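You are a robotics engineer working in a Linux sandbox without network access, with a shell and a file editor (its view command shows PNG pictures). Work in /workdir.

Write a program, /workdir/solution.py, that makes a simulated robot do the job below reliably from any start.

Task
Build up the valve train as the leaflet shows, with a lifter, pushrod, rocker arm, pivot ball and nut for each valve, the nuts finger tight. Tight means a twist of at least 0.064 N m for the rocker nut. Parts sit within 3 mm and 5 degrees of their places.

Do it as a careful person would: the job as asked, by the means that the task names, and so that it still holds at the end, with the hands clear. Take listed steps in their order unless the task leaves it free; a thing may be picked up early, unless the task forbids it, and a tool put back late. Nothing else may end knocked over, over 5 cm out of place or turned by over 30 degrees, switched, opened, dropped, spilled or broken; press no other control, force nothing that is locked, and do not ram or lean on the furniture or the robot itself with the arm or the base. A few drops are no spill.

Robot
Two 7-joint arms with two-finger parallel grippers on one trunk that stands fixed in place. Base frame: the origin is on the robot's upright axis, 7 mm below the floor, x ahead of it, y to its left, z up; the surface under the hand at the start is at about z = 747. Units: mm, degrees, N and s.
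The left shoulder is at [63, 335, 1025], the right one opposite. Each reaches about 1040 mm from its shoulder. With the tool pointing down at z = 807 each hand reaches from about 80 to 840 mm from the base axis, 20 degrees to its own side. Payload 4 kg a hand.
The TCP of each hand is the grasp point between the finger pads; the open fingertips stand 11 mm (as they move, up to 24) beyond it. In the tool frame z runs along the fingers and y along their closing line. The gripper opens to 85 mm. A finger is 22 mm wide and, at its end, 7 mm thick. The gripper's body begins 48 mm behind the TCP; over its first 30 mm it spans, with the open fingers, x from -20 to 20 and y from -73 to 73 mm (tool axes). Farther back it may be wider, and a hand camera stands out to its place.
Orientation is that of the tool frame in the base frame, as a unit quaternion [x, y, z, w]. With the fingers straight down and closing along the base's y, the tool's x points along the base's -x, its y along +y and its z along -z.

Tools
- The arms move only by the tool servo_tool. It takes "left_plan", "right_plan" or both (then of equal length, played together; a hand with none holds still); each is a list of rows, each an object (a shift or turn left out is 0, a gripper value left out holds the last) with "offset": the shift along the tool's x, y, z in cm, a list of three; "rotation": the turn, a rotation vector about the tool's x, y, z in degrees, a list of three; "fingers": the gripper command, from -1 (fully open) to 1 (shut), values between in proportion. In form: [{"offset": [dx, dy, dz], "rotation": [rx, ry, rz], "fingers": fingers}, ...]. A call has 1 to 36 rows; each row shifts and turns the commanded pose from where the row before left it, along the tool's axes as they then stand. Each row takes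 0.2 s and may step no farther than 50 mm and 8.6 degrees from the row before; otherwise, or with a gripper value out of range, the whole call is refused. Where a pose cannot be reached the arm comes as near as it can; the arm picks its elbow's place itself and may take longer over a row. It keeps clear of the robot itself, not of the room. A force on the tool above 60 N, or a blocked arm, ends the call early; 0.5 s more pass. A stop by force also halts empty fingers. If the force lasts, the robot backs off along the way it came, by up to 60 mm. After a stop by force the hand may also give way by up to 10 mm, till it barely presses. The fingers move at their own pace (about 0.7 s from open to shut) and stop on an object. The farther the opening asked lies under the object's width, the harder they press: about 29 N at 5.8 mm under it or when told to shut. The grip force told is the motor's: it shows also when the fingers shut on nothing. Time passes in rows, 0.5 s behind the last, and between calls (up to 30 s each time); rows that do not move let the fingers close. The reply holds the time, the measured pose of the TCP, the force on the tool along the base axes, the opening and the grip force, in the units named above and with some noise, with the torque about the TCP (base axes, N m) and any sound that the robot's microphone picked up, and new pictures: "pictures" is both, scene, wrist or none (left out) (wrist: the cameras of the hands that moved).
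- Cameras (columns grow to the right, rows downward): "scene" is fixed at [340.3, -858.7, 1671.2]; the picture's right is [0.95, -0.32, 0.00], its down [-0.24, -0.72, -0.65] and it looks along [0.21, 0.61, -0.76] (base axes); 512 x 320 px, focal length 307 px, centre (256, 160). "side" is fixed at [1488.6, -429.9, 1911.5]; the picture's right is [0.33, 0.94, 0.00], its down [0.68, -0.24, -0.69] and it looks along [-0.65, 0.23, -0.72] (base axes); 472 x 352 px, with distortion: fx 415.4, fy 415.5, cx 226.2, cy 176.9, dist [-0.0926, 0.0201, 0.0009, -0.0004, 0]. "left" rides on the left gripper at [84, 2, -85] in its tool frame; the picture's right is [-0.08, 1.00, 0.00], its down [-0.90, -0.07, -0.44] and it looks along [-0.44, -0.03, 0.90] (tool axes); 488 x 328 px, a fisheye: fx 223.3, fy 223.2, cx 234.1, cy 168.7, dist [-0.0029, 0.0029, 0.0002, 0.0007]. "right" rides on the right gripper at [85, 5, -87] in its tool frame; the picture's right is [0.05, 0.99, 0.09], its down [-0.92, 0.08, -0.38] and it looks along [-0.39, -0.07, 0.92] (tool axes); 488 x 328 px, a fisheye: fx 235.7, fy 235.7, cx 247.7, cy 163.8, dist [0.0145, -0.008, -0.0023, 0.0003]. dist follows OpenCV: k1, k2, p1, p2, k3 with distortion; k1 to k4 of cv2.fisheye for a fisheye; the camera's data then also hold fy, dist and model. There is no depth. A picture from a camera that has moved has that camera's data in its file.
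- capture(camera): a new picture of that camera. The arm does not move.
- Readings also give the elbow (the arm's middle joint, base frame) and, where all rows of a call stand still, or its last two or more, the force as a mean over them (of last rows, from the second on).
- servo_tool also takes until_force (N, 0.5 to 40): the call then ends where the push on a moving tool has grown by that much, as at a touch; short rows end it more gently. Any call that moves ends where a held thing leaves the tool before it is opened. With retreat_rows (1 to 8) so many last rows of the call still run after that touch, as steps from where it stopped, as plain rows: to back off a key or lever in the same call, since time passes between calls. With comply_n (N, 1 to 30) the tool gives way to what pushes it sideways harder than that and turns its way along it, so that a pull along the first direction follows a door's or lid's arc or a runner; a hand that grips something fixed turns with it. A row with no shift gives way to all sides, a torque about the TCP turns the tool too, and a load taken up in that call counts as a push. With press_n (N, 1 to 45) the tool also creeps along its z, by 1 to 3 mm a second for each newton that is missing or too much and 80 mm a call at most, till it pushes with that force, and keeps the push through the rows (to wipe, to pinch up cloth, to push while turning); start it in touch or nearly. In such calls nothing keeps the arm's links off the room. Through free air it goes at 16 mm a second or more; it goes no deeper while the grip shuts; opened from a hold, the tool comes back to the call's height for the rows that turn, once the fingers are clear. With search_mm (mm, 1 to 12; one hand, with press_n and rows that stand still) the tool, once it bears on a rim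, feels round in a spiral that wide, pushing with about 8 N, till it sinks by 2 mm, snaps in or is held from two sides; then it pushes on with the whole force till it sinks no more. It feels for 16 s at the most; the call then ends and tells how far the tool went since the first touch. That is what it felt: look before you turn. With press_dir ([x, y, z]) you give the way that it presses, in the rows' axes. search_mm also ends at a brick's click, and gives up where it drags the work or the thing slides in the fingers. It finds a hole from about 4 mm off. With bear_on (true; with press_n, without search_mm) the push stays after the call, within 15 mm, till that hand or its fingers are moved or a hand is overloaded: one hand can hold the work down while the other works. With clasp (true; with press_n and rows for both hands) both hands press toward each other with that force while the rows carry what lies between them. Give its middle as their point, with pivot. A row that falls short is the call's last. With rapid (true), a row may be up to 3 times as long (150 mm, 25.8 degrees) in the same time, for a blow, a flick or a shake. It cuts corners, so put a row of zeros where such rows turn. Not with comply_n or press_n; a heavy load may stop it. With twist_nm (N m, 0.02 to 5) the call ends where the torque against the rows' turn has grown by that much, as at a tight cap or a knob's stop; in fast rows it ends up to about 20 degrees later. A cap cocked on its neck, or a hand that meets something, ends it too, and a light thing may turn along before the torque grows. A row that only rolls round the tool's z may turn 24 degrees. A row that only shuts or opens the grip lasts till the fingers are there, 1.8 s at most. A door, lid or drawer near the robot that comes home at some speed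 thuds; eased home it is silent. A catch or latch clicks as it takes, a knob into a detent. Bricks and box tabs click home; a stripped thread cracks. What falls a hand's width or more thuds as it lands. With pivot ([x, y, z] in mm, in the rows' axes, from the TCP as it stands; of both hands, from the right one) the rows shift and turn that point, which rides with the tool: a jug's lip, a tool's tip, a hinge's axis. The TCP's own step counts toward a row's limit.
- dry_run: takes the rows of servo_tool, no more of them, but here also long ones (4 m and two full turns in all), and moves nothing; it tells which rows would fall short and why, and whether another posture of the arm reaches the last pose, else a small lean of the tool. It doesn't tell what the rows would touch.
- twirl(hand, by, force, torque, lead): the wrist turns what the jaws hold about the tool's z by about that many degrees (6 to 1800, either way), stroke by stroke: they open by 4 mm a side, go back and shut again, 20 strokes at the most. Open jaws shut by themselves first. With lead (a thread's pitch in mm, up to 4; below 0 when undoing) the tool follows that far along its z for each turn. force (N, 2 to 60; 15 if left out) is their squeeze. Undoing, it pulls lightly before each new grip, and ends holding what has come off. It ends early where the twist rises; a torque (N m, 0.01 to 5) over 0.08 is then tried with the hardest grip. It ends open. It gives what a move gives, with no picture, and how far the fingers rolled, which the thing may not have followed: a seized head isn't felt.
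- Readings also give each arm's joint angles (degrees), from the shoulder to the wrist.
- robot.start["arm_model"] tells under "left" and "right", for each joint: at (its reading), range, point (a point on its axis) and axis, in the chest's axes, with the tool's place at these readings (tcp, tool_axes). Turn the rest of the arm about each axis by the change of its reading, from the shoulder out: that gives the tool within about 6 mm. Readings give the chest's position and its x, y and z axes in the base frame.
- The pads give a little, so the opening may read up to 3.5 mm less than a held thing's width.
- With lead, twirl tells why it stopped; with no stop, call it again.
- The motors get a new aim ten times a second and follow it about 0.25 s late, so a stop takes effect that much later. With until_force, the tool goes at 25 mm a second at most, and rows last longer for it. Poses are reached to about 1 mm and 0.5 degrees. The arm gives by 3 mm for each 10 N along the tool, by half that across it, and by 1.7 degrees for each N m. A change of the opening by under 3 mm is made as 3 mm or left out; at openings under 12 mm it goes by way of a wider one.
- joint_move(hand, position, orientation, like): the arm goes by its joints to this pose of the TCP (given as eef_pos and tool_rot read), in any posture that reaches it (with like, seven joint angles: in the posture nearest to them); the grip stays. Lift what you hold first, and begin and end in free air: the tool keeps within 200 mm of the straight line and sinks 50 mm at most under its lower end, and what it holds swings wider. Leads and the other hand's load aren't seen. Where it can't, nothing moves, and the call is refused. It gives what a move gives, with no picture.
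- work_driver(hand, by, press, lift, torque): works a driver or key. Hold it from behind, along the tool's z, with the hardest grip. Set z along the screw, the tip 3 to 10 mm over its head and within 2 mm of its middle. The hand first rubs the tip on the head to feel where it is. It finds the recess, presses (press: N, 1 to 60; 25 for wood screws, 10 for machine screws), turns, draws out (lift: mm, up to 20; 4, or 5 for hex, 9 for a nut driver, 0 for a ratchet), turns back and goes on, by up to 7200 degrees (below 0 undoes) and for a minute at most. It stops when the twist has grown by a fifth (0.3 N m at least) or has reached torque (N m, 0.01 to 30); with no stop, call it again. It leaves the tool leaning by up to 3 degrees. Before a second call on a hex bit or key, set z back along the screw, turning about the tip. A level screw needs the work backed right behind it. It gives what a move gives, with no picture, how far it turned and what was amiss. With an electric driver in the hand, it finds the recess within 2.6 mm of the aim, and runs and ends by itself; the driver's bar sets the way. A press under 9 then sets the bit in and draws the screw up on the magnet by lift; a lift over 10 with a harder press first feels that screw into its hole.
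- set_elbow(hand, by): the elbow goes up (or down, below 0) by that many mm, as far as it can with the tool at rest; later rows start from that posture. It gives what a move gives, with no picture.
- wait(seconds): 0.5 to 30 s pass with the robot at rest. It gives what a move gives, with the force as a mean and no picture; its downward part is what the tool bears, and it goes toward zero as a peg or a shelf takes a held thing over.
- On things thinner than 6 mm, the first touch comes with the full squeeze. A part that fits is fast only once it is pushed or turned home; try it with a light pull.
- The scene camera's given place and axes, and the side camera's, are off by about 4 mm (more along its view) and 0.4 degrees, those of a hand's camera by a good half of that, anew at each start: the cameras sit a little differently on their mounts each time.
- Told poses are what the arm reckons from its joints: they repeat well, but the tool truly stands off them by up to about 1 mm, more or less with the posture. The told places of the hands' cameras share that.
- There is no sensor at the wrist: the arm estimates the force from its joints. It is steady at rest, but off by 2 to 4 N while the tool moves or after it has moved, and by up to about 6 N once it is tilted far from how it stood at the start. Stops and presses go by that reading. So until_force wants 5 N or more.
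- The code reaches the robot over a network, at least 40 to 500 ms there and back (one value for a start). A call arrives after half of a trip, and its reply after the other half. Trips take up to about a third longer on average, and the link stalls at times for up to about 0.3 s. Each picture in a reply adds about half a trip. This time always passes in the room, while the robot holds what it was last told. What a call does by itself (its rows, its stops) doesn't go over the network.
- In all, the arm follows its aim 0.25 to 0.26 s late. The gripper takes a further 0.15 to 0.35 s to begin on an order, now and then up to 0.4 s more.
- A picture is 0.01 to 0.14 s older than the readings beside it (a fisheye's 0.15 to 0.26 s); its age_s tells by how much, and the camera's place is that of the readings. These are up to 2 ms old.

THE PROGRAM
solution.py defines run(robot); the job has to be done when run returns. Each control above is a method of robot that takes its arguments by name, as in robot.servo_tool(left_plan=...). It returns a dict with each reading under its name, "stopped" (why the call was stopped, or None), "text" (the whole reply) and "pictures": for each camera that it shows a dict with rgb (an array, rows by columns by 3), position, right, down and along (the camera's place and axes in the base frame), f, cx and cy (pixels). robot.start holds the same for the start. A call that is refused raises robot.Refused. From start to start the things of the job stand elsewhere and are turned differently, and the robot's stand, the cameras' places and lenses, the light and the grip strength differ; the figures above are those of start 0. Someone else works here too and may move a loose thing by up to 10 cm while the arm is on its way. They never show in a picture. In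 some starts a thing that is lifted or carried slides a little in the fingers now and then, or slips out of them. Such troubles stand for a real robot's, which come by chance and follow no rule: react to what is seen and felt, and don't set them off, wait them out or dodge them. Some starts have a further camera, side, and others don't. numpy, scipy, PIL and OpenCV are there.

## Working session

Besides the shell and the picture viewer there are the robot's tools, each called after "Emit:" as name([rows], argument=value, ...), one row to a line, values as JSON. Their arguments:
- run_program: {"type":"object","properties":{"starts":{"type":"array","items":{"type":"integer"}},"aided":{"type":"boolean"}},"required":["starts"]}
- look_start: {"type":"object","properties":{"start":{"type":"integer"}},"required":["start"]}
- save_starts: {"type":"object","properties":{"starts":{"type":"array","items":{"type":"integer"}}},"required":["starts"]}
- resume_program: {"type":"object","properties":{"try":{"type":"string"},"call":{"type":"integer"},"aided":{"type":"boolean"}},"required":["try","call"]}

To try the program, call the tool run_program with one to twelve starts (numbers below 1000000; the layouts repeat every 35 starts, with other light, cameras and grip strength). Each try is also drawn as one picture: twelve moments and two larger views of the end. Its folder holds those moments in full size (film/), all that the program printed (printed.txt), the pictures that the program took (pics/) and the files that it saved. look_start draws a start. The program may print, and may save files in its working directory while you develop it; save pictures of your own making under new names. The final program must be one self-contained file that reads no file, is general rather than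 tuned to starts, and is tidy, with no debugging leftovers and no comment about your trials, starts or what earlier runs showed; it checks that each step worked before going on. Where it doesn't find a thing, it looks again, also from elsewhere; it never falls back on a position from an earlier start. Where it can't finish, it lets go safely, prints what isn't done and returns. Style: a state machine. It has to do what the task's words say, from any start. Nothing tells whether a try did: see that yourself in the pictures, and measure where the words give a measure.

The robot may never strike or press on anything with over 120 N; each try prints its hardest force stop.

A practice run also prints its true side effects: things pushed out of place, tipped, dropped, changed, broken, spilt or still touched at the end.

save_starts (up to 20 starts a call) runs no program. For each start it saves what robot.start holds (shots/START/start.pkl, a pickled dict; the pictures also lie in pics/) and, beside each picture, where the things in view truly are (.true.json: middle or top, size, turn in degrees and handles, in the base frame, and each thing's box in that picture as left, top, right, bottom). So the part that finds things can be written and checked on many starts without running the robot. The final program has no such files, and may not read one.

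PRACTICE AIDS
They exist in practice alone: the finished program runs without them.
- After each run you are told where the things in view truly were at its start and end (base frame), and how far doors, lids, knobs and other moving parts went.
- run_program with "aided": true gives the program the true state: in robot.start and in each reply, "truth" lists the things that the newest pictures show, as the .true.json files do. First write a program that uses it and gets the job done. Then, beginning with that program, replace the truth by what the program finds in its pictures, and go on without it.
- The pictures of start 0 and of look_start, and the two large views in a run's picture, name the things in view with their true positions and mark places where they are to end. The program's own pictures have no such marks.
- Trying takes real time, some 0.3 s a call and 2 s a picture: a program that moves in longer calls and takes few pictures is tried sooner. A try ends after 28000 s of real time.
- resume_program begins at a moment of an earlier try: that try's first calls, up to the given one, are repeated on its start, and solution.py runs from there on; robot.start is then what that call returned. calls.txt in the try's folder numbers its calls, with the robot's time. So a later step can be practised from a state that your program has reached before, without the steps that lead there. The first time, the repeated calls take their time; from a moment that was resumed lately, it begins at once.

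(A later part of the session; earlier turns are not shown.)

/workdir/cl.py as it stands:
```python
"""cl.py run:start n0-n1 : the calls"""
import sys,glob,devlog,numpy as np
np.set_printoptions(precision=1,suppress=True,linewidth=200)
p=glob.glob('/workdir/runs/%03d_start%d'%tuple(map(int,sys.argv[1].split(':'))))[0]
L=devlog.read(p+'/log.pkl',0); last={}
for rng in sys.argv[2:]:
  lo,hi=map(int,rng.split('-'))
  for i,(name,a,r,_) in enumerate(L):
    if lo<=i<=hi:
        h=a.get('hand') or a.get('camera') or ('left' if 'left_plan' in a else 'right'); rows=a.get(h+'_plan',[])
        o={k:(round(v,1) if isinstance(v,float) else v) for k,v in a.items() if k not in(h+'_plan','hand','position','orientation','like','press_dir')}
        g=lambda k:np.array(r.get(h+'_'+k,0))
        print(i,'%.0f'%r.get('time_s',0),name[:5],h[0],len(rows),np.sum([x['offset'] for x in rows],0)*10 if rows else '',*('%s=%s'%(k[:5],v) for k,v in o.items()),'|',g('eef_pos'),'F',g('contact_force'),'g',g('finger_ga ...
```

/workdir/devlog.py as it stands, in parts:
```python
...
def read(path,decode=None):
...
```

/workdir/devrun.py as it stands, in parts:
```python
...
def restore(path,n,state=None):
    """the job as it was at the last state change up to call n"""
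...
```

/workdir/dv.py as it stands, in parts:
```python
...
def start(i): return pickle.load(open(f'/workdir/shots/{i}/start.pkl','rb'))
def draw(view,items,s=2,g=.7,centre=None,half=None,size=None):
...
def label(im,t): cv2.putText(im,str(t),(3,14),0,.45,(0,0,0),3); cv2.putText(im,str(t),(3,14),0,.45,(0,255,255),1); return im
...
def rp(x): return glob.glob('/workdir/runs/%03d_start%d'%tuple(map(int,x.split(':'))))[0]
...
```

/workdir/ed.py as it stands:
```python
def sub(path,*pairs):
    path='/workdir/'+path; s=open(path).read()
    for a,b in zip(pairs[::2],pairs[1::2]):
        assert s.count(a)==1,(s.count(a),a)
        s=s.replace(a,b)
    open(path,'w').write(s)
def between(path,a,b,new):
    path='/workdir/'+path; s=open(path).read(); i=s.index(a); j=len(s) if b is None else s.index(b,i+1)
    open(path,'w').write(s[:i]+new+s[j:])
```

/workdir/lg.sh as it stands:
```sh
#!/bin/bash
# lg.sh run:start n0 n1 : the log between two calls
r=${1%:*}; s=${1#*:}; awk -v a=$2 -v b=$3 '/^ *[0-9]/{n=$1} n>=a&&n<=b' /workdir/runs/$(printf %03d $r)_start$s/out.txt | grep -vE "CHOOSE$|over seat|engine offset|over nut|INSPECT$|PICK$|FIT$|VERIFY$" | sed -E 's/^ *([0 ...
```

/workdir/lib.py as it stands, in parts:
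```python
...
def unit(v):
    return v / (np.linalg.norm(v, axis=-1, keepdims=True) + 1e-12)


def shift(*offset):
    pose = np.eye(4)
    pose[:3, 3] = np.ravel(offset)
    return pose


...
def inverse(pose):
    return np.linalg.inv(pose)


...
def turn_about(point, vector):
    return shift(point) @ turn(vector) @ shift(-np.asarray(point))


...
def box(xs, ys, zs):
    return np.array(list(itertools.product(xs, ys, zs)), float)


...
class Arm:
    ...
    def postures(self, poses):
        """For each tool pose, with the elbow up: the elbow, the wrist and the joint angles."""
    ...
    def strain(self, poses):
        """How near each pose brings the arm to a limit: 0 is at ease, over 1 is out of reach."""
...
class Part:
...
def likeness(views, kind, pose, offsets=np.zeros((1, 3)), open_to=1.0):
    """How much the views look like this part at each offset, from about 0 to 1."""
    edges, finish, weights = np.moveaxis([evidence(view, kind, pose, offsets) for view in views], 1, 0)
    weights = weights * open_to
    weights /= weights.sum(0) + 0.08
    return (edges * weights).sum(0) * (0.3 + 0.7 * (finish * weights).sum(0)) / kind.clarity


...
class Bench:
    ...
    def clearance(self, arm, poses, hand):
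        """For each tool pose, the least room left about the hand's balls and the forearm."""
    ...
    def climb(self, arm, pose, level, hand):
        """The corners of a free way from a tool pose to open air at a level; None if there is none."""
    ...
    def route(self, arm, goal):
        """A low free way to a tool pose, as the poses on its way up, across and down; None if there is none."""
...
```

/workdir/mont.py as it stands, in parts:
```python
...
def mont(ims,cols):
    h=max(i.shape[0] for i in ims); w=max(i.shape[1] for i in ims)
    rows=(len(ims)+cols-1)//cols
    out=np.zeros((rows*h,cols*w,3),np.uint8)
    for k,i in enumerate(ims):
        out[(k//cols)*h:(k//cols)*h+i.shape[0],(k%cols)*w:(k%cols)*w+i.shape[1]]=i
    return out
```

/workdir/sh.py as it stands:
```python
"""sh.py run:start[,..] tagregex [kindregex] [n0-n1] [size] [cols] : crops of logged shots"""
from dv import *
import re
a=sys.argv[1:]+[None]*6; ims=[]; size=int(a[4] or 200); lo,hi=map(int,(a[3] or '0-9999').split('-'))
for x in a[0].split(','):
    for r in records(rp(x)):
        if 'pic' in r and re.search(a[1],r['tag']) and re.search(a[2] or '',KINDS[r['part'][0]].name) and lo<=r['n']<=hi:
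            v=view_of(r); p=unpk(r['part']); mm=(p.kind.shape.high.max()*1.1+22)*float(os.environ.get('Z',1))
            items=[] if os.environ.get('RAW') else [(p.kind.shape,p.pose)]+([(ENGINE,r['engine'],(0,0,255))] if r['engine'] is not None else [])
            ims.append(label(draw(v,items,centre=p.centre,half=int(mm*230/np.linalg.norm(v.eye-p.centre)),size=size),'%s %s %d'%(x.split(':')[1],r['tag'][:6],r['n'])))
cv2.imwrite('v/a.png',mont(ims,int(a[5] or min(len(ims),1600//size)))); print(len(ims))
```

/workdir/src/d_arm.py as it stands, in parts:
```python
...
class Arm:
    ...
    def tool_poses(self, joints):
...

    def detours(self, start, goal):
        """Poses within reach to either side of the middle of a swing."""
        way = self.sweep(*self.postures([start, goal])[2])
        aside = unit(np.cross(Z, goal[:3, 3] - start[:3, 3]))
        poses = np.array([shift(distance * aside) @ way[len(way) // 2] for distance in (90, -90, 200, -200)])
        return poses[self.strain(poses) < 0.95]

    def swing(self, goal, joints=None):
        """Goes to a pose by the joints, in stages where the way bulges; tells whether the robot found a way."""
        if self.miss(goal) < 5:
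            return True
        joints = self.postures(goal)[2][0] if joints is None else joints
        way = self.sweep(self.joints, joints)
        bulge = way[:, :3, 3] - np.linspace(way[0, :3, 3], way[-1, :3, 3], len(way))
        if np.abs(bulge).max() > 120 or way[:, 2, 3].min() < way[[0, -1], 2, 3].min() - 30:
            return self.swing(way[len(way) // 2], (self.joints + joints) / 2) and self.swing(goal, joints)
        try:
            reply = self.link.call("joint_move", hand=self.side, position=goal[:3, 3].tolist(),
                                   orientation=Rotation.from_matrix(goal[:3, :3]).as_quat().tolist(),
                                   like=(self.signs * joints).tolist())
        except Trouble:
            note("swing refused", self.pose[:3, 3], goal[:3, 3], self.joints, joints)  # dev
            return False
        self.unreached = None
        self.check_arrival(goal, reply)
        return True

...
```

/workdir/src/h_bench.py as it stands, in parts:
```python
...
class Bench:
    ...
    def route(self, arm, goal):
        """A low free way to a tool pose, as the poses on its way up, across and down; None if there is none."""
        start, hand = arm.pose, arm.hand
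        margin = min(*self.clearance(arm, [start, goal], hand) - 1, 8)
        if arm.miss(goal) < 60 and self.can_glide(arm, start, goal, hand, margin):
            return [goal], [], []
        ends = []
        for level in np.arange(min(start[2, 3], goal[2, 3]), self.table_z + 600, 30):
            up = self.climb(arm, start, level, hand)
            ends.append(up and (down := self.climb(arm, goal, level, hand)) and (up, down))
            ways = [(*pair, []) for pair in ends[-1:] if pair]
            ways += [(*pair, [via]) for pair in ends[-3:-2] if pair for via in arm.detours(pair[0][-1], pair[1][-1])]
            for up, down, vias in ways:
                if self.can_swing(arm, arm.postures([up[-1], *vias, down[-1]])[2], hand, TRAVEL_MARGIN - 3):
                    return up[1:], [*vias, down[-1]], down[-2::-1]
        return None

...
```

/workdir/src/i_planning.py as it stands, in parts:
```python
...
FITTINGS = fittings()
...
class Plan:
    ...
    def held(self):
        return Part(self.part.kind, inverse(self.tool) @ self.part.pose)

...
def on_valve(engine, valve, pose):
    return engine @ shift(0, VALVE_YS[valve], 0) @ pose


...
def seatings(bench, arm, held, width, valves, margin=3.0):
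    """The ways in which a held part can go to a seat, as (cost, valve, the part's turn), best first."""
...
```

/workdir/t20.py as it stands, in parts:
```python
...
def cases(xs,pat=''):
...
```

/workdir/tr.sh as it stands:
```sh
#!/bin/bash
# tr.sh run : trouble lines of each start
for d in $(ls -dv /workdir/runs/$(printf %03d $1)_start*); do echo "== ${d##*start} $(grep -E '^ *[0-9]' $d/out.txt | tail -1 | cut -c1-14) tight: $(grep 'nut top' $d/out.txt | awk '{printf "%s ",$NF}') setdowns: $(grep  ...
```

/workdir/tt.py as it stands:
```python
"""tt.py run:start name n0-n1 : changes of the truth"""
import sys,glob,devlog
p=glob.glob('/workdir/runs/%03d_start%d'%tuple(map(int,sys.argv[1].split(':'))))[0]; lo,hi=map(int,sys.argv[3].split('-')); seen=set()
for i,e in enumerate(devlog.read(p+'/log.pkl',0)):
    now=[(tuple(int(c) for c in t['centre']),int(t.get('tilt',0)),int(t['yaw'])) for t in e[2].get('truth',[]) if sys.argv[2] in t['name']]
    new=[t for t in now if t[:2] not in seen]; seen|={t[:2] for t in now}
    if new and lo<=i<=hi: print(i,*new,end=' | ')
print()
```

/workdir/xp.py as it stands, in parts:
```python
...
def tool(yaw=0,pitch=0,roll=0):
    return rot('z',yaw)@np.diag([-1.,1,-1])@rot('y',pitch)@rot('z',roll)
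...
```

```bash
cd /workdir; ./tr.sh 20 100 | awk '{k=$0; sub(/^ *[0-9]+/,"",k); if(k==p){c++} else {if(c)print "      x" c+1; c=0; print}; p=k}'
```

```text
== 1 1506 3710 292  tight:  setdowns: 1
   488 PICK: the pivot ball is no longer where it was
      x2
   584 INSPECT: no free way for the right hand
   672 PICK: the pivot ball is no longer where it was
      x4
   774 INSPECT: no free way for the right hand
      x6
   1407 PICK: the pivot ball is no longer where it was
      x2
   1505 INSPECT: no free way for the right hand
   ND  1 x pivot ball not put on 4 x nut not put on
== 6  823 2343 126  tight: -1.4 -1.2 -1.3 -1.5  setdowns: 2
   71 FIT: no free way for the left hand
      x4
   206 PICK: the left hand fell short: stopped in row 5 (left hand): the held thing left the tool; the comm
== 8  863 2950 134  tight: -0.5 -0.5 -0.5 -0.4  setdowns: 1
   302 FIT: the rocker arm has turned in the fingers
   331 PICK: the fingers stand 0 mm apart on a part 27 mm wide
== 13  926 2372 107  tight: -0.3 -0.6 2.8 1.7 2.1  setdowns: 4
   483 PICK: the pivot ball is no longer where it was
   674 TIGHTEN: the nut came tight before it was down
      x4
   819 FIT: the nut does not go down
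      x3
   846 FIT: the right hand fell short: None
   882 FIT: the nut does not go down
      x4
   ND  3 x nut not put on
== 30 1970 5104 415  tight: -0.8 2.6 1.7 2.4 -0.7 3.0 3.7 2.7 -0.7 2.7 3.1 3.8 -0.9  setdowns: 1
   120 FIT: the left hand fell short: stopped in row 2 (left hand): the held thing left the tool; the comma
   334 FIT: the left hand fell short: stopped (left hand): the held thing left the tool; the commanded pose
   588 FIT: the rocker arm has turned in the fingers
   813 TIGHTEN: the nut came tight before it was down
      x8
   1215 FIT: the nut does not go down
      x3
   1255 VERIFY: the nut does not show in its place
   1267 TIGHTEN: the nut came tight before it was down
      x3
   1381 PICK: the fingers stand 0 mm apart on a part 18 mm wide
      x2
   1424 SET_DOWN: the right hand fell short: stopped (right hand): the held thing left the tool; the command
   ND  2 x nut not put on
== 34 1180 2802 334  tight:  setdowns: 1
   521 INSPECT: no way to take the pivot ball
      x4
   608 INSPECT: no free way for the right hand
      x2
   879 INSPECT: no way to take the pivot ball
      x7
   ND  1 x pivot ball not put on 4 x nut not put on
```

```bash
cd /workdir && ./lg.sh 20:13 570 690 170 | grep -v twirl.*None; ./lg.sh 20:13 780 825 170 | grep -v twirl.*None; python sh.py 20:13 "inspect|over seat|seated|over nut" nut 570-830 150 10
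```

```text
570 lowered [ 0.1 -0.6 1.2] [ 1.4 0. -2.2]
573 seated 0.95 [0.1 0.3 0.1] [ 0. 0. -0.2]
581 inspect nut [ 729.4 -357.1 755.8] 0.85 [(([ 0. , -0.2, -0. ]), 1.14)]
581 plan r c29 p+30 r-0 w19 o15 v3
584 hover [ 0. 0.2 -0. ] 1.31
588 touch -0.1 0.3 False
590 gap 19.2 of 19.4 [-1.6 -1.4 2.5]
599 in hand [0.6 0. ] 0.0 0.62
599 in hand [0.6 0. ] 0.0 0.62
601 lowered [-0.6 -0.2 1.1] [-0.6 -1.4 -3.6]
604 seated 0.52 [ 0.3 0.4 -0.4] [ 0.2 -0. 0.7]
604 TIGHTEN
604 lean 3 left
619 twirl 344.0 [-0.3 0.1 -7.8] [-21. 54. -3. 30. 2. 92. 18.] the twist at the wrist rose to the torque asked for
622 nut top True -0.3
633 inspect nut [ 773. -259. 755.8] 0.81 [(([ 0.1, -0.4, 0. ]), 1.15)]
633 plan r c30 p+30 r-0 w19 o15 v2
636 hover [-0.1 0.1 -0. ] 1.25
640 touch -0.1 0.4 False
641 gap 19.2 of 19.4 [ 0.2 -0.6 0.1]
647 in hand [-0. 0.] -1.25 0.71
649 lowered [-0.6 -0.1 1.4] [ 2. -0.5 -1.5]
652 seated 0.40 [0.2 0.2 0.5] [ 0. -0.1 -0.1]
657 seated 0.84 [-1.1 -0.5 -1. ] [0.3 0.1 0.6]
657 TIGHTEN
657 lean 7 left
671 twirl 285.0 [ 0.4 0.8 -4.9] [-24. 57. -10. 24. 8. 93. 88.] the twist at the wrist rose to the torque asked for
674 nut top False -0.6
TIGHTEN: the nut came tight before it was down
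675 RECOVER
676 TIGHTEN
676 lean 7 left
684 twirl 12.0 [ 0. -0.1 0.4] [-26. 57. -2. 23. 1. 93. 32.] the twist at the wrist rose to the torque asked for
687 nut top False 2.8
TIGHTEN: the nut came tight before it was down
688 RECOVER
689 TIGHTEN
689 lean 7 left
781 seated -0.04 [-0.1 -0.6 -0.2] [-0.1 0. 45.4]
784 seated -0.07 [-0. 0. -0.1] [ 0.1 -0.1 30. ]
785 seated 0.23 [ 0. -0.2 0. ] [0. 0. 0.1]
787 seated 0.09 [-0.4 0.1 -0.3] [ 0. -0. 29.8]
790 seated 0.02 [0.3 0.2 0.1] [ 0.1 -0.1 30.5]
797 inspect nut [ 498.9 -255.6 745.5] 1.01 [(([-0.1, -0.4, 0. ]), 1.34)]
797 plan r c30 p-30 r-0 w19 o15 v2
801 hover [0.2 0.2 0. ] 1.45
805 touch -0.1 0.3 False
807 gap 19.2 of 19.4 [-0.4 -3.5 3. ]
816 in hand [-0. 0.] 0.0 0.83
817 lowered [ 0. -0.1 18.2] [ 1.6 -2.9 -1.1]
818 searched [-7.3 4.4 17.9] [ 1.3 -3.2 3. ] 
819 searched [-7.2 -1. 18.2] [4.2 4.9 2.2] 
FIT: the nut does not go down
821 RECOVER
825 in hand [0.6 0. ] 1.25 1.02
27
```

View /workdir/v/a.png

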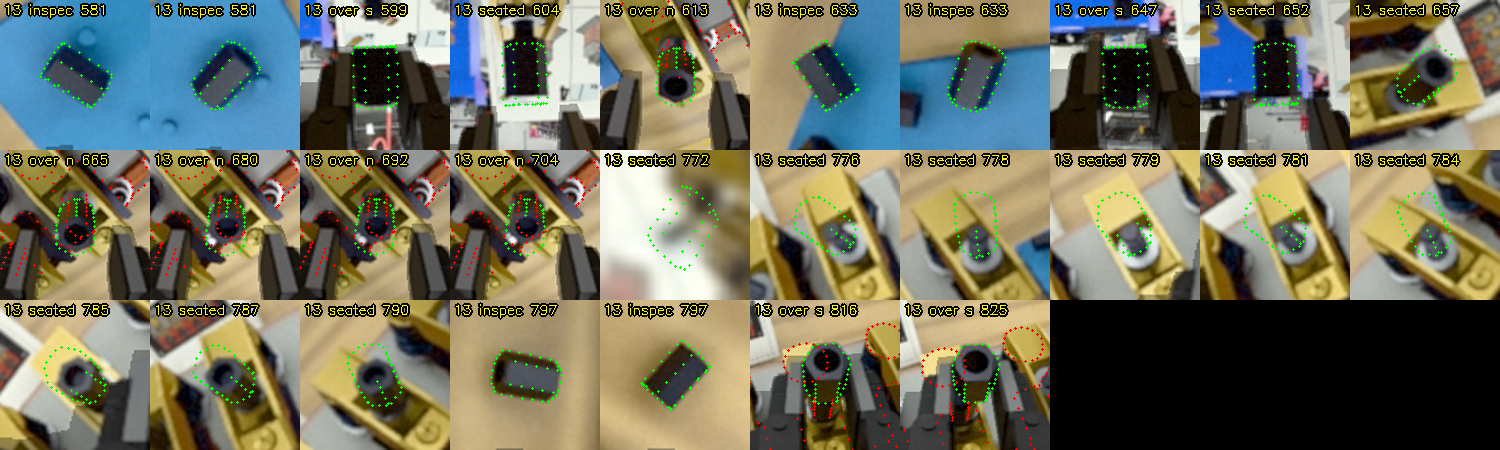

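```bash
cd /workdir && ./lg.sh 20:1 475 510 170; echo; ./lg.sh 20:6 55 100 150; echo; ./lg.sh 20:8 280 360 150; echo;  ./lg.sh 20:30 570 600 150; cat sh.py | head -30
```

```text
476 seated 0.86 [ 0. -0.4 0.1] [0.1 0. 0.1]
484 inspect pivot ball [552. -86.6 751.9] 0.69 [(([-2.7, 0.6, 3.4]), 0.61)]
484 plan r c64 p-30 r-0 w19 o7 v2
488 hover [0.5 0.6 0. ] 0.12
PICK: the pivot ball is no longer where it was
488 RECOVER
494 inspect pivot ball [549.3 -86. 755.3] 0.61 [(([ 0.8, -1.2, 0. ]), 0.64)]
494 plan r c9 p-20 r0 w19 o16 v2
498 hover [ 0.5 -0.1 0. ] 0.22
PICK: the pivot ball is no longer where it was
498 RECOVER
504 inspect pivot ball [550. -87.2 755.3] 0.64 [(([0.3, 0.3, 0.1]), 0.58)]
504 wide [(([542.7, 16.6, 751.9]), 0.73), (([550.5, -87.2, 755.4]), 0.58), (([548.9, -0.2, 756. ]), 0.4)]

56 engine [508.2 257.5 739.2] s1.049 0.62624523957836
56 found [('nut', 0.57), ('roc', 0.39), ('piv', 0.37), ('piv', 0.37), ('piv', 0.36)] 24
61 inspect lifter [575.2 666.8 765.6] 1.00 [(([-0.6, -0. , 0. ]), 1.49)]
61 plan l c3 p-15 r-0 w23 o16 v0
65 hover [ 0. 0.8 -0. ] 1.43
67 touch 34.1 0.0 False
70 gap 22.4 of 22.6 [-0.8 1.1 1.7]
FIT: no free way for the left hand
71 RECOVER
FIT: no free way for the left hand
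73 RECOVER
FIT: no free way for the left hand
75 RECOVER
FIT: no free way for the left hand
77 RECOVER
79 SET_DOWN
89 inspect lifter [416.5 739.2 765.8] 0.70 [(([ 0.1, -0.9, -0.2]), 1.47)]
89 plan l c3 p-15 r0 w23 o16 v0
93 hover [ 0.6 -0.1 -0. ] 1.51
95 touch 34.1 0.0 False
97 gap 22.4 of 22.6 [ 0.6 -0.9 1.2]

282 inspect rocker arm [ 327.9 -576.2 741.4] 0.89 [(([-0.5, -0. , -0. ]), 1.34)]
282 plan r c4 p-20 r0 w27 o16 v3
286 hover [-0.9 1. 0. ] 1.18
290 touch 0.3 -2.7 False
292 gap 26.9 of 26.8 [ 0.9 -0.6 1. ]
302 in hand [6.6 4.5] 12.5 1.33
FIT: the rocker arm has turned in the fingers
302 RECOVER
306 in hand [0.6 0. ] 0.0 1.14
308 lowered [-0.2 0.7 32.1] [-0.4 -0.6 0.5]
309 searched [-1.4 -1.5 31.6] [-1. -0.3 5.8] 
310 searched [-4.9 0.5 2.5] [-1. 0.3 0.9] it sank and bears again, or is held fro
313 seated 0.78 [-0.5 0.2 -0.1] [ 0.1 -0.6 0.7]
321 inspect rocker arm [ 325. -443.3 742.6] 0.89 [(([-0. , -0.7, 0.6]), 1.17)]
321 plan r c5 p-20 r1 w27 o16 v0
325 hover [-0.7 0.6 0. ] 0.98
329 touch 1.4 -2.9 False
331 gap 0.0 of 26.8 [ 0.8 -0.1 0.5]
PICK: the fingers stand 0 mm apart on a part 27 mm wide
333 RECOVER
340 inspect rocker arm [ 324.9 -443.9 743.2] 1.17 [(([-14.1, 20.1, 10.5]), 0.6)]
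340 wide [(([ 279.3, -409.5, 741.4]), 1.2), (([ 399.8, -361.1, 757.2]), 0.72), (([ 294.6, -503.2, 749.2]), 0.52), (([ 363.8, -557.9, 760.1]), 0.5), ((
345 inspect rocker arm [ 279.3 -409.5 741.4] 1.20 [(([0.1, 0.3, 0. ]), 1.29)]
345 plan r c4 p-20 r0 w27 o16 v0
349 hover [-1.8 0.6 0. ] 1.08
353 touch 0.3 -0.4 False
355 gap 26.9 of 26.8 [1.6 3.2 5.9]

571 hover [-0.2 0.6 0. ] 1.41
575 touch 0.2 -0.4 False
578 gap 25.5 of 25.8 [0.3 0.8 2.4]
588 in hand [6. 7.5] 13.75 1.36
FIT: the rocker arm has turned in the fingers
588 RECOVER
592 in hand [-0. 0.] -1.25 1.13
594 lowered [-0.4 -1. 29.6] [-1.3 0.8 1.3]
595 searched [-3.3 0.8 0.5] [ 0. 0.9 -1.9] it sank and bears again, or is held fro
598 seated 1.04 [-0.4 0.8 -0.4] [-0.1 -0.4 -1.1]
"""sh.py run:start[,..] tagregex [kindregex] [n0-n1] [size] [cols] : crops of logged shots"""
from dv import *
import re
a=sys.argv[1:]+[None]*6; ims=[]; size=int(a[4] or 200); lo,hi=map(int,(a[3] or '0-9999').split('-'))
for x in a[0].split(','):
    for r in records(rp(x)):
        if 'pic' in r and re.search(a[1],r['tag']) and re.search(a[2] or '',KINDS[r['part'][0]].name) and lo<=r['n']<=hi:
            v=view_of(r); p=unpk(r['part']); mm=(p.kind.shape.high.max()*1.1+22)*float(os.environ.get('Z',1))
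            items=[] if os.environ.get('RAW') else [(p.kind.shape,p.pose)]+([(ENGINE,r['engine'],(0,0,255))] if r['engine'] is not None else [])
            ims.append(label(draw(v,items,centre=p.centre,half=int(mm*230/np.linalg.norm(v.eye-p.centre)),size=size),'%s %s %d'%(x.split(':')[1],r['tag'][:6],r['n'])))
cv2.imwrite('v/a.png',mont(ims,int(a[5] or min(len(ims),1600//size)))); print(len(ims))
```

```bash
cd /workdir && python sh.py 20:1 "inspect|hover" ball 480-505 150 10; cp v/a.png v/b.png;  RAW=1 python sh.py 20:1 "inspect|hover" ball 480-505 150 10; cp v/a.png v/c.png; python sh.py 20:8 "hover|over seat" rock 280-335 300 5; python -c "
import cv2,numpy as np
a=[cv2.imread('v/%s.png'%n) for n in 'bca']; w=max(i.shape[1] for i in a)
cv2.imwrite('v/a.png',np.vstack([np.pad(i,((0,0),(0,w-i.shape[1]),(0,0))) for i in a]))"; python tt.py 20:8 rocker 270-360; python cl.py 20:8 325-333 | cut -c1-220
```

```text
8
8
4
292 ((328, -577, 742), 0, 29) | 293 ((328, -577, 751), 0, 29) | 294 ((327, -576, 842), 0, 29) | 295 ((324, -390, 834), 7, 145) | 296 ((337, -108, 842), 0, -92) | 297 ((338, -109, 783), 0, -92) | 298 ((338, -110, 815), 0, -92) | 299 ((452, 90, 912), 6, -96) | 300 ((494, -109, 1022), 0, -92) | 301 ((508, -109, 984), 0, -92) | 302 ((507, -108, 984), 0, -92) | 304 ((508, -108, 1015), 0, -92) | 305 ((511, -109, 992), 12, -92) | 307 ((512, -109, 993), 13, -92) | 308 ((512, -109, 981), 12, -92) | 309 ((511, -111, 980), 12, -91) | 310 ((508, -109, 951), 12, -92) | 311 ((507, -108, 945), 1, -91) | 326 ((287, -413, 742), 0, -119) | 328 ((286, -413, 743), 11, -119) | 329 ((286, -413, 744), 14, -118) | 330 ((285, -412, 743), 12, -118) | 331 ((282, -412, 743), 5, -123) | 332 ((280, -409, 742), 2, -106) | 333 ((279, -409, 742), 0, -106) | 355 ((280, -408, 742), 0, -107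) | 356 ((279, -409, 751), 0, -107) | 357 ((292, -413, 788), 0, -107) | 358 ((439, -431, 784), 0, -92) | 359 ((439, -432, 785), 0, -92) | 360 ((439, -432, 815), 0, -92) | 
325 829 servo r 2 [0 0 0] pictu=wrist | [ 341.9 -447.1  805.6] F [-0.1  0.  -0.5] g 42.9 
326 830 servo r 1 [-0.8 -0.  10. ] | [ 337.6 -446.5  796. ] F [ 0.2 -0.3  1.3] g 42.9 
327 832 servo r 7 [ 0.2 -0.4 30.5] until=8 | [ 327.8 -443.2  767.3] F [ 0.2 -0.7  1.4] g 42.9 
328 834 servo r 2 [0.2 0.8 6. ] | [ 325.6 -443.8  761.7] F [ 0.7 -0.5  0.8] g 42.9 
329 836 servo r 9 [ 3.  -0.4  7.9] until=5.0 | [ 325.7 -443.6  760.1] F [ 0.8 -0.5  1.4] g 42.9 stopped in row 5 (right hand): the force on the to
330 837 servo r 2 [-0.4 -0.1 -1.3] | [ 326.  -443.6  761.4] F [ 0.6 -0.3  0.5] g 42.9 
331 839 servo r 2 [0 0 0] | [ 326.  -443.6  761.6] F [ 0.8 -0.1  0.5] g 0.0 
332 841 servo r 2 [0 0 0] | [ 326.1 -443.6  761.7] F [ 0.8 -0.1  0.5] g 43.7 
333 843 servo r 5 [ -0.5   0.2 -45.7] | [ 340.4 -446.6  804.7] F [-1.   0.7  0.2] g 43.7 
```

View /workdir/v/a.png

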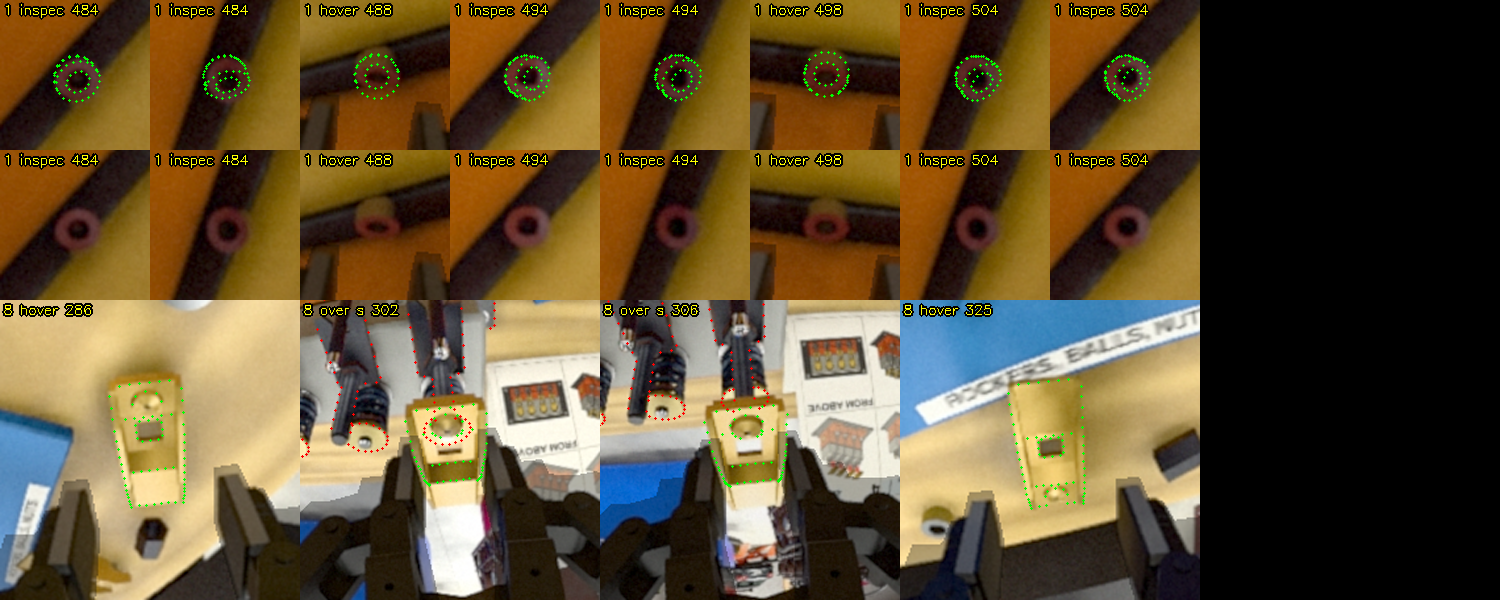

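```bash
cd /workdir && cat t20.py; sed -n '/^class View/,/^def match_edges/p' src/c_vision.py | sed -n '/def tones/,$p'; cat > t32.py <<'EOF'
from dv import *
job,state,L=restore(rp('20:6'),71,'FIT'); b=job.bench; arm=job.arm
st=on_valve(b.engine,job.plan.valve,FITTINGS[arm.held.kind].stations)
for c,v,spin in itertools.islice(seatings(b,arm,arm.held,job.plan.width,[job.plan.valve],1.),8):
    g=st[0]@spin@inverse(arm.held.pose); print(round(c),arm.postures(g)[2][0].round(),arm.strain(g),b.clearance(arm,g,arm.hand),[bool(b.climb(arm,g,l,arm.hand)) for l in range(800,1300,60)],bool(b.route(arm,g)))
print(arm.joints,[bool(b.climb(arm,arm.pose,l,arm.hand)) for l in range(800,1300,60)])
for v in range(4): print(v,[round(c[0]) for c in itertools.islice(seatings(b,arm,arm.held,job.plan.width,[v],1.),8)],[round(c[0]) for c in itertools.islice(seatings(b,arm,job.plan.held,job.plan.width,[v],3.),8)])
EOF
python t32.py
```

```text
"""in-hand estimates against the truth"""
from dv import *
import re
def cases(xs,pat=''):
  for x in xs.split(','):
    R=records(rp(x)); L=devlog.read(rp(x)+'/log.pkl',0)
    for r in R:
        if r['tag']=='over seat':
            s=[q for q in R if q['tag']=='state' and q['n']<=r['n']][-1]; held=unpk(s['held']); v=view_of(r)
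            if not re.search(pat,held.kind.name): continue
            v.screens=[(ENGINE,s['engine'])]
            t,d=nearest_truth(L[r['n']][2].get('truth',[]),Part(held.kind,v.tool@held.pose))
            yield x,r['n'],v,held,(apply(inverse(v.tool),t['centre']) if d<30 else np.full(3,np.nan)),t
if __name__=='__main__':
  np.set_printoptions(precision=1,floatmode='fixed',sign='+')
  for x,n,v,held,c,t in sorted(cases(sys.argv[1],(sys.argv+[''])[2]),key=lambda c:c[3].kind.name):
    e=seen_in_hand(v,held); tl=lambda p:angle_between((v.tool@p.pose)[:3,2],Z)
    a,b=c-held.centre,c-e.centre
    if max(abs(a[0]),abs(b[0]),abs(a[2]),abs(b[2]))>float((sys.argv+[0,0])[3]) or np.isnan(a[0]):
      print(x,n,held.kind.name[:3],'null',a,'%.2f'%likeness([v],held.kind,v.tool@held.pose)[0],'est',b,'%.2f'%e.score,'tilt %s %.0f %.0f'%(t and t.get('tilt',0),tl(held),tl(e)))
    def tones(self):
        """For each pixel, on a log scale: its redness, its yellowness and its brightness."""
        red, green, blue = cv2.split(np.log(cv2.GaussianBlur(self.rgb, (0, 0), 0.6) + 10))
        return cv2.merge([red - green, green - blue, np.maximum(np.maximum(red, green), blue)])

    def grounds(self):
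        """Which pixels have the colour of the table, and which that of a tray."""
        (redness, yellowness, brightness), usual = cv2.split(self.tones), self.mount.wood
        wood = (np.abs(redness - usual[0]) < 0.12) & (yellowness > 0.6 * usual[1]) & (brightness > usual[2] - 0.8)
        tray = (redness < -0.3) & (yellowness < -0.15)
        return cv2.morphologyEx(np.dstack([wood, tray]).astype(np.float32), cv2.MORPH_OPEN, np.ones((3, 3)))

    def finishes(self):
        """How much each pixel looks like black oxide, like steel and like yellow zinc, from 0 to 1."""
        (redness, yellowness, brightness), usual = cv2.split(self.tones), self.mount.wood
        darkness = np.float32(usual[2]) - brightness
        black = ramp(darkness, 0.6, 1.4)
        steel = ramp(np.hypot(redness - 0.05, yellowness - 0.05), 0.45, 0.15) * ramp(darkness, 1.2, 0.7)
        zinc = ramp(np.abs(redness - 0.15), 0.4, 0.2) * ramp(yellowness, 0.2, 0.5) * ramp(darkness, 1.6, 1.1)
        return cv2.merge([black, steel, zinc])

    def grain(self):
        """The direction across the edge at each pixel, its angle doubled; near unit length at a clear edge."""
        shade = np.log(cv2.GaussianBlur(self.rgb, (0, 0), 0.7) + 25)
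        shade = 2 * shade - shade.mean(2, keepdims=True)
        du, dv = (cv2.Scharr(shade, -1, *order, scale=1 / 32) for order in ((1, 0), (0, 1)))
        uu, uv, vv = (du * du).mean(2), (du * dv).mean(2), (dv * dv).mean(2)
        return cv2.merge([uu - vv, 2 * uv]) / (uu + vv + 0.04 ** 2)[..., None]

    def bustle(self):
        """How much edges of unlike direction meet about each pixel."""
        strength = cv2.GaussianBlur(np.linalg.norm(self.grain, axis=2), (0, 0), 4)
        return strength - np.linalg.norm(cv2.GaussianBlur(self.grain, (0, 0), 4), axis=2)


def match_edges(view, shape, placing, reach):
1 [-31.  23.   0. 117.  22.  32. 111.] [0.] [6.5] [True, True, True, True, True, True, True, True, True] False
2 [-29.  22.   0. 120.  18.  27. 131.] [0.] [6.5] [True, True, True, True, True, True, True, True, True] False
10 [-26.  21.   0. 121.  10.  24. 156.] [0.72] [6.5] [True, True, True, True, True, True, True, True, True] False
[ 37.7  64.4   1.7  44.2 -10.8  83.4 -36.1] [True, True, True, True, False, False, False, False, False]
0 [1, 2, 10] [2]
1 [1, 6] [6]
2 [6, 10] [10]
3 [9, 11] []
```

```bash
cd /workdir && python - <<'EOF'
from ed import *
between('src/d_arm.py','    def detours','    def swing','''    def detours(self, start, goal):
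        """Ways round for a swing, each as poses within reach: to either side of its middle, or with the arm raised."""
        joints = self.postures([start, goal])[2]
        middle, aside = self.tool_poses(joints.mean(0)[None]), unit(np.cross(Z, goal[:3, 3] - start[:3, 3]))
        ways = [shift(distance * aside) @ middle for distance in (90, -90, 200, -200)]
        ways += [self.tool_poses(joints - (0, raised, 0, 0, 0, 0, 0)) for raised in (12, 25)]
        return [poses for poses in ways if self.strain(poses).max() < 0.95]

''')
sub('src/h_bench.py','''            ways += [(*pair, [via]) for pair in ends[-3:-2] if pair for via in arm.detours(pair[0][-1], pair[1][-1])]
''','''            if level > max(start[2, 3], goal[2, 3]) + 30:
                ways += [(*pair, vias) for pair in ends[-3:-2] if pair for vias in arm.detours(pair[0][-1], pair[1][-1])]
''')
EOF
python t32.py | head -3; R=$(ls -d runs/01[678]_* runs/020_* | sed -E 's/runs.0([0-9]+)_start/\1:/' | tr '\n' ',' | sed 's/,$//'); echo $R > R.txt; python t20.py $R "rocker" 1.9 | cut -c1-120
```

```text
1 [-31.  23.   0. 117.  22.  32. 111.] [0.] [6.5] [True, True, True, True, True, True, True, True, True] True
2 [-29.  22.   0. 120.  18.  27. 131.] [0.] [6.5] [True, True, True, True, True, True, True, True, True] True
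10 [-26.  21.   0. 121.  10.  24. 156.] [0.72] [6.5] [True, True, True, True, True, True, True, True, True] True
17:12 361 roc null [+0.6 +0.2 +2.0] 0.73 est [-0.0 +0.2 +2.0] 0.94 tilt 1 0 0
17:7 424 roc null [-2.1 +0.3 -0.6] 0.61 est [-0.2 +0.3 -0.3] 1.24 tilt 9 0 5
18:19 319 roc null [+0.3 -0.2 +4.2] 0.10 est [+0.9 -0.2 -1.8] 1.20 tilt 1 0 2
18:20 331 roc null [-0.2 +0.2 +4.3] 0.14 est [-4.8 +0.2 -4.7] 0.81 tilt 5 0 8
20:30 588 roc null [-5.0 -0.1 -5.5] 1.19 est [-5.0 -0.1 -5.5] 1.19 tilt 0 14 14
20:30 592 roc null [-5.4 -0.1 -5.8] 1.09 est [-5.3 -0.1 -5.8] 1.13 tilt 14 0 1
20:34 430 roc null [+3.0 -0.4 -1.6] 0.97 est [+2.4 -0.4 -1.6] 1.05 tilt 1 0 0
20:8 302 roc null [-5.0 +0.6 -3.1] 1.27 est [-5.0 +0.6 -3.1] 1.27 tilt 0 12 12
20:8 306 roc null [-5.5 +0.1 -3.0] 0.97 est [-6.1 +0.1 -3.0] 1.14 tilt 12 0 0
```

```bash
cd /workdir && sed -i "s/if q\['tag'\]=='state' and q\['n'\]<=r\['n'\]\]/if q['tag']=='state' and q['n']<r['n']]/" t20.py && cat > t33.py <<'EOF'
from t20 import *
np.set_printoptions(precision=1,floatmode='fixed',sign='+'); ims=[]
for x,n,v,held,c,t in cases(open('R.txt').read().strip(),'rocker'):
    a=c-held.centre; s0=likeness([v],held.kind,v.tool@held.pose)[0]
    if np.abs(a).max()>1.9 or s0<.7:
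        slides=box(np.arange(-9,9.1,.6),(0,),np.arange(-9,9.1,.75)); out=[]
        for sw in (-5,0,5,10,15):
            p=turn_about(held.centre,sw*Y)@held.pose; sc=likeness([v],held.kind,v.tool@p,slides@v.tool[:3,:3].T); out.append('%d:%s%.2f'%(sw,slides[sc.argmax(),::2],sc.max()))
        print(x,n,a[::2],'t%s'%t.get('tilt',0),'%.2f'%s0,*out)
        p=Part(ROCKER,v.tool@shift(a)@held.pose)
        ims.append(label(draw(v,[(p.kind.shape,p.pose)],centre=p.centre,half=70,size=300),x))
cv2.imwrite('v/a.png',mont(ims,5))
EOF
python t33.py
```

```text
17:12 361 [+0.6 +2.0] t1 0.73 -5:[-4.8 +9.0]1.01 0:[+1.2 +1.5]1.09 5:[+4.2 -3.8]0.84 10:[+3.0 +9.0]0.82 15:[+7.2 +9.0]0.74
17:7 424 [-2.1 -0.6] t9 0.61 -5:[-7.2 +9.0]0.66 0:[-9.0 +9.0]0.85 5:[-3.0 +1.5]1.24 10:[-0.6 -0.8]1.06 15:[+1.2 +4.5]0.76
18:15 324 [+1.7 +1.1] t3 0.32 -5:[-0.6 +2.2]0.87 0:[+3.6 -2.2]0.72 5:[-0.0 +8.2]0.80 10:[+6.0 +9.0]0.82 15:[+9.0 +9.0]0.54
18:19 319 [+0.3 +4.2] t1 0.10 -5:[-3.0 +9.0]1.16 0:[-1.2 +6.0]1.16 5:[-6.0 +9.0]0.83 10:[+4.2 +8.2]0.92 15:[+6.0 +9.0]0.72
18:19 375 [+0.7 +0.3] t3 0.62 -5:[-2.4 +2.2]0.98 0:[+4.8 -6.8]0.99 5:[+2.4 +8.2]0.71 10:[+6.0 +2.2]1.12 15:[+8.4 +8.2]0.84
18:20 331 [-0.2 +4.3] t5 0.14 -5:[-0.6 +4.5]0.68 0:[+5.4 -2.2]0.54 5:[+3.0 +9.0]0.69 10:[+5.4 +8.2]0.72 15:[+9.0 +9.0]0.58
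18:22 291 [+1.1 +1.8] t2 0.33 -5:[-3.6 +9.0]0.90 0:[+0.6 +3.8]1.08 5:[+3.0 +3.8]0.69 10:[+4.2 +7.5]0.86 15:[+7.2 +9.0]0.83
18:23 325 [+0.7 +1.2] t3 0.68 -5:[-0.0 +1.5]0.98 0:[+3.0 -2.2]0.84 5:[-1.2 +7.5]0.63 10:[+3.0 +9.0]0.55 15:[+4.2 +9.0]0.79
20:30 588 [+1.1 +3.0] t0 0.28 -5:[-3.6 +9.0]1.00 0:[+1.2 +3.8]1.08 5:[+2.4 +6.0]0.74 10:[+6.6 +9.0]1.08 15:[+7.2 +7.5]1.13
20:30 592 [-5.4 -5.8] t14 1.09 -5:[-2.4 +3.0]0.96 0:[+1.2 -1.5]1.09 5:[+2.4 +8.2]0.97 10:[-0.6 +7.5]1.10 15:[+9.0 +8.2]0.69
20:34 377 [+0.4 +1.5] t1 0.62 -5:[+0.6 -0.8]0.83 0:[-1.2 +4.5]1.47 5:[+3.6 +0.0]0.91 10:[+7.2 +5.2]1.10 15:[+7.8 +6.8]1.10
20:34 430 [+3.0 -1.6] t1 0.97 -5:[+2.4 -1.5]1.24 0:[+4.8 -4.5]1.26 5:[-0.0 -2.2]1.02 10:[+4.2 +9.0]0.78 15:[+7.8 +9.0]0.91
20:8 302 [+1.9 +2.1] t0 0.29 -5:[+1.8 +3.8]0.75 0:[+1.8 +0.8]1.03 5:[+5.4 -0.8]0.76 10:[+8.4 +6.0]1.15 15:[+8.4 +5.2]1.04
20:8 306 [-5.5 -3.0] t12 0.97 -5:[-0.6 +3.8]1.01 0:[-0.6 +2.2]1.19 5:[+3.6 +7.5]0.96 10:[-0.0 +9.0]1.09 15:[-3.6 +9.0]0.57
```

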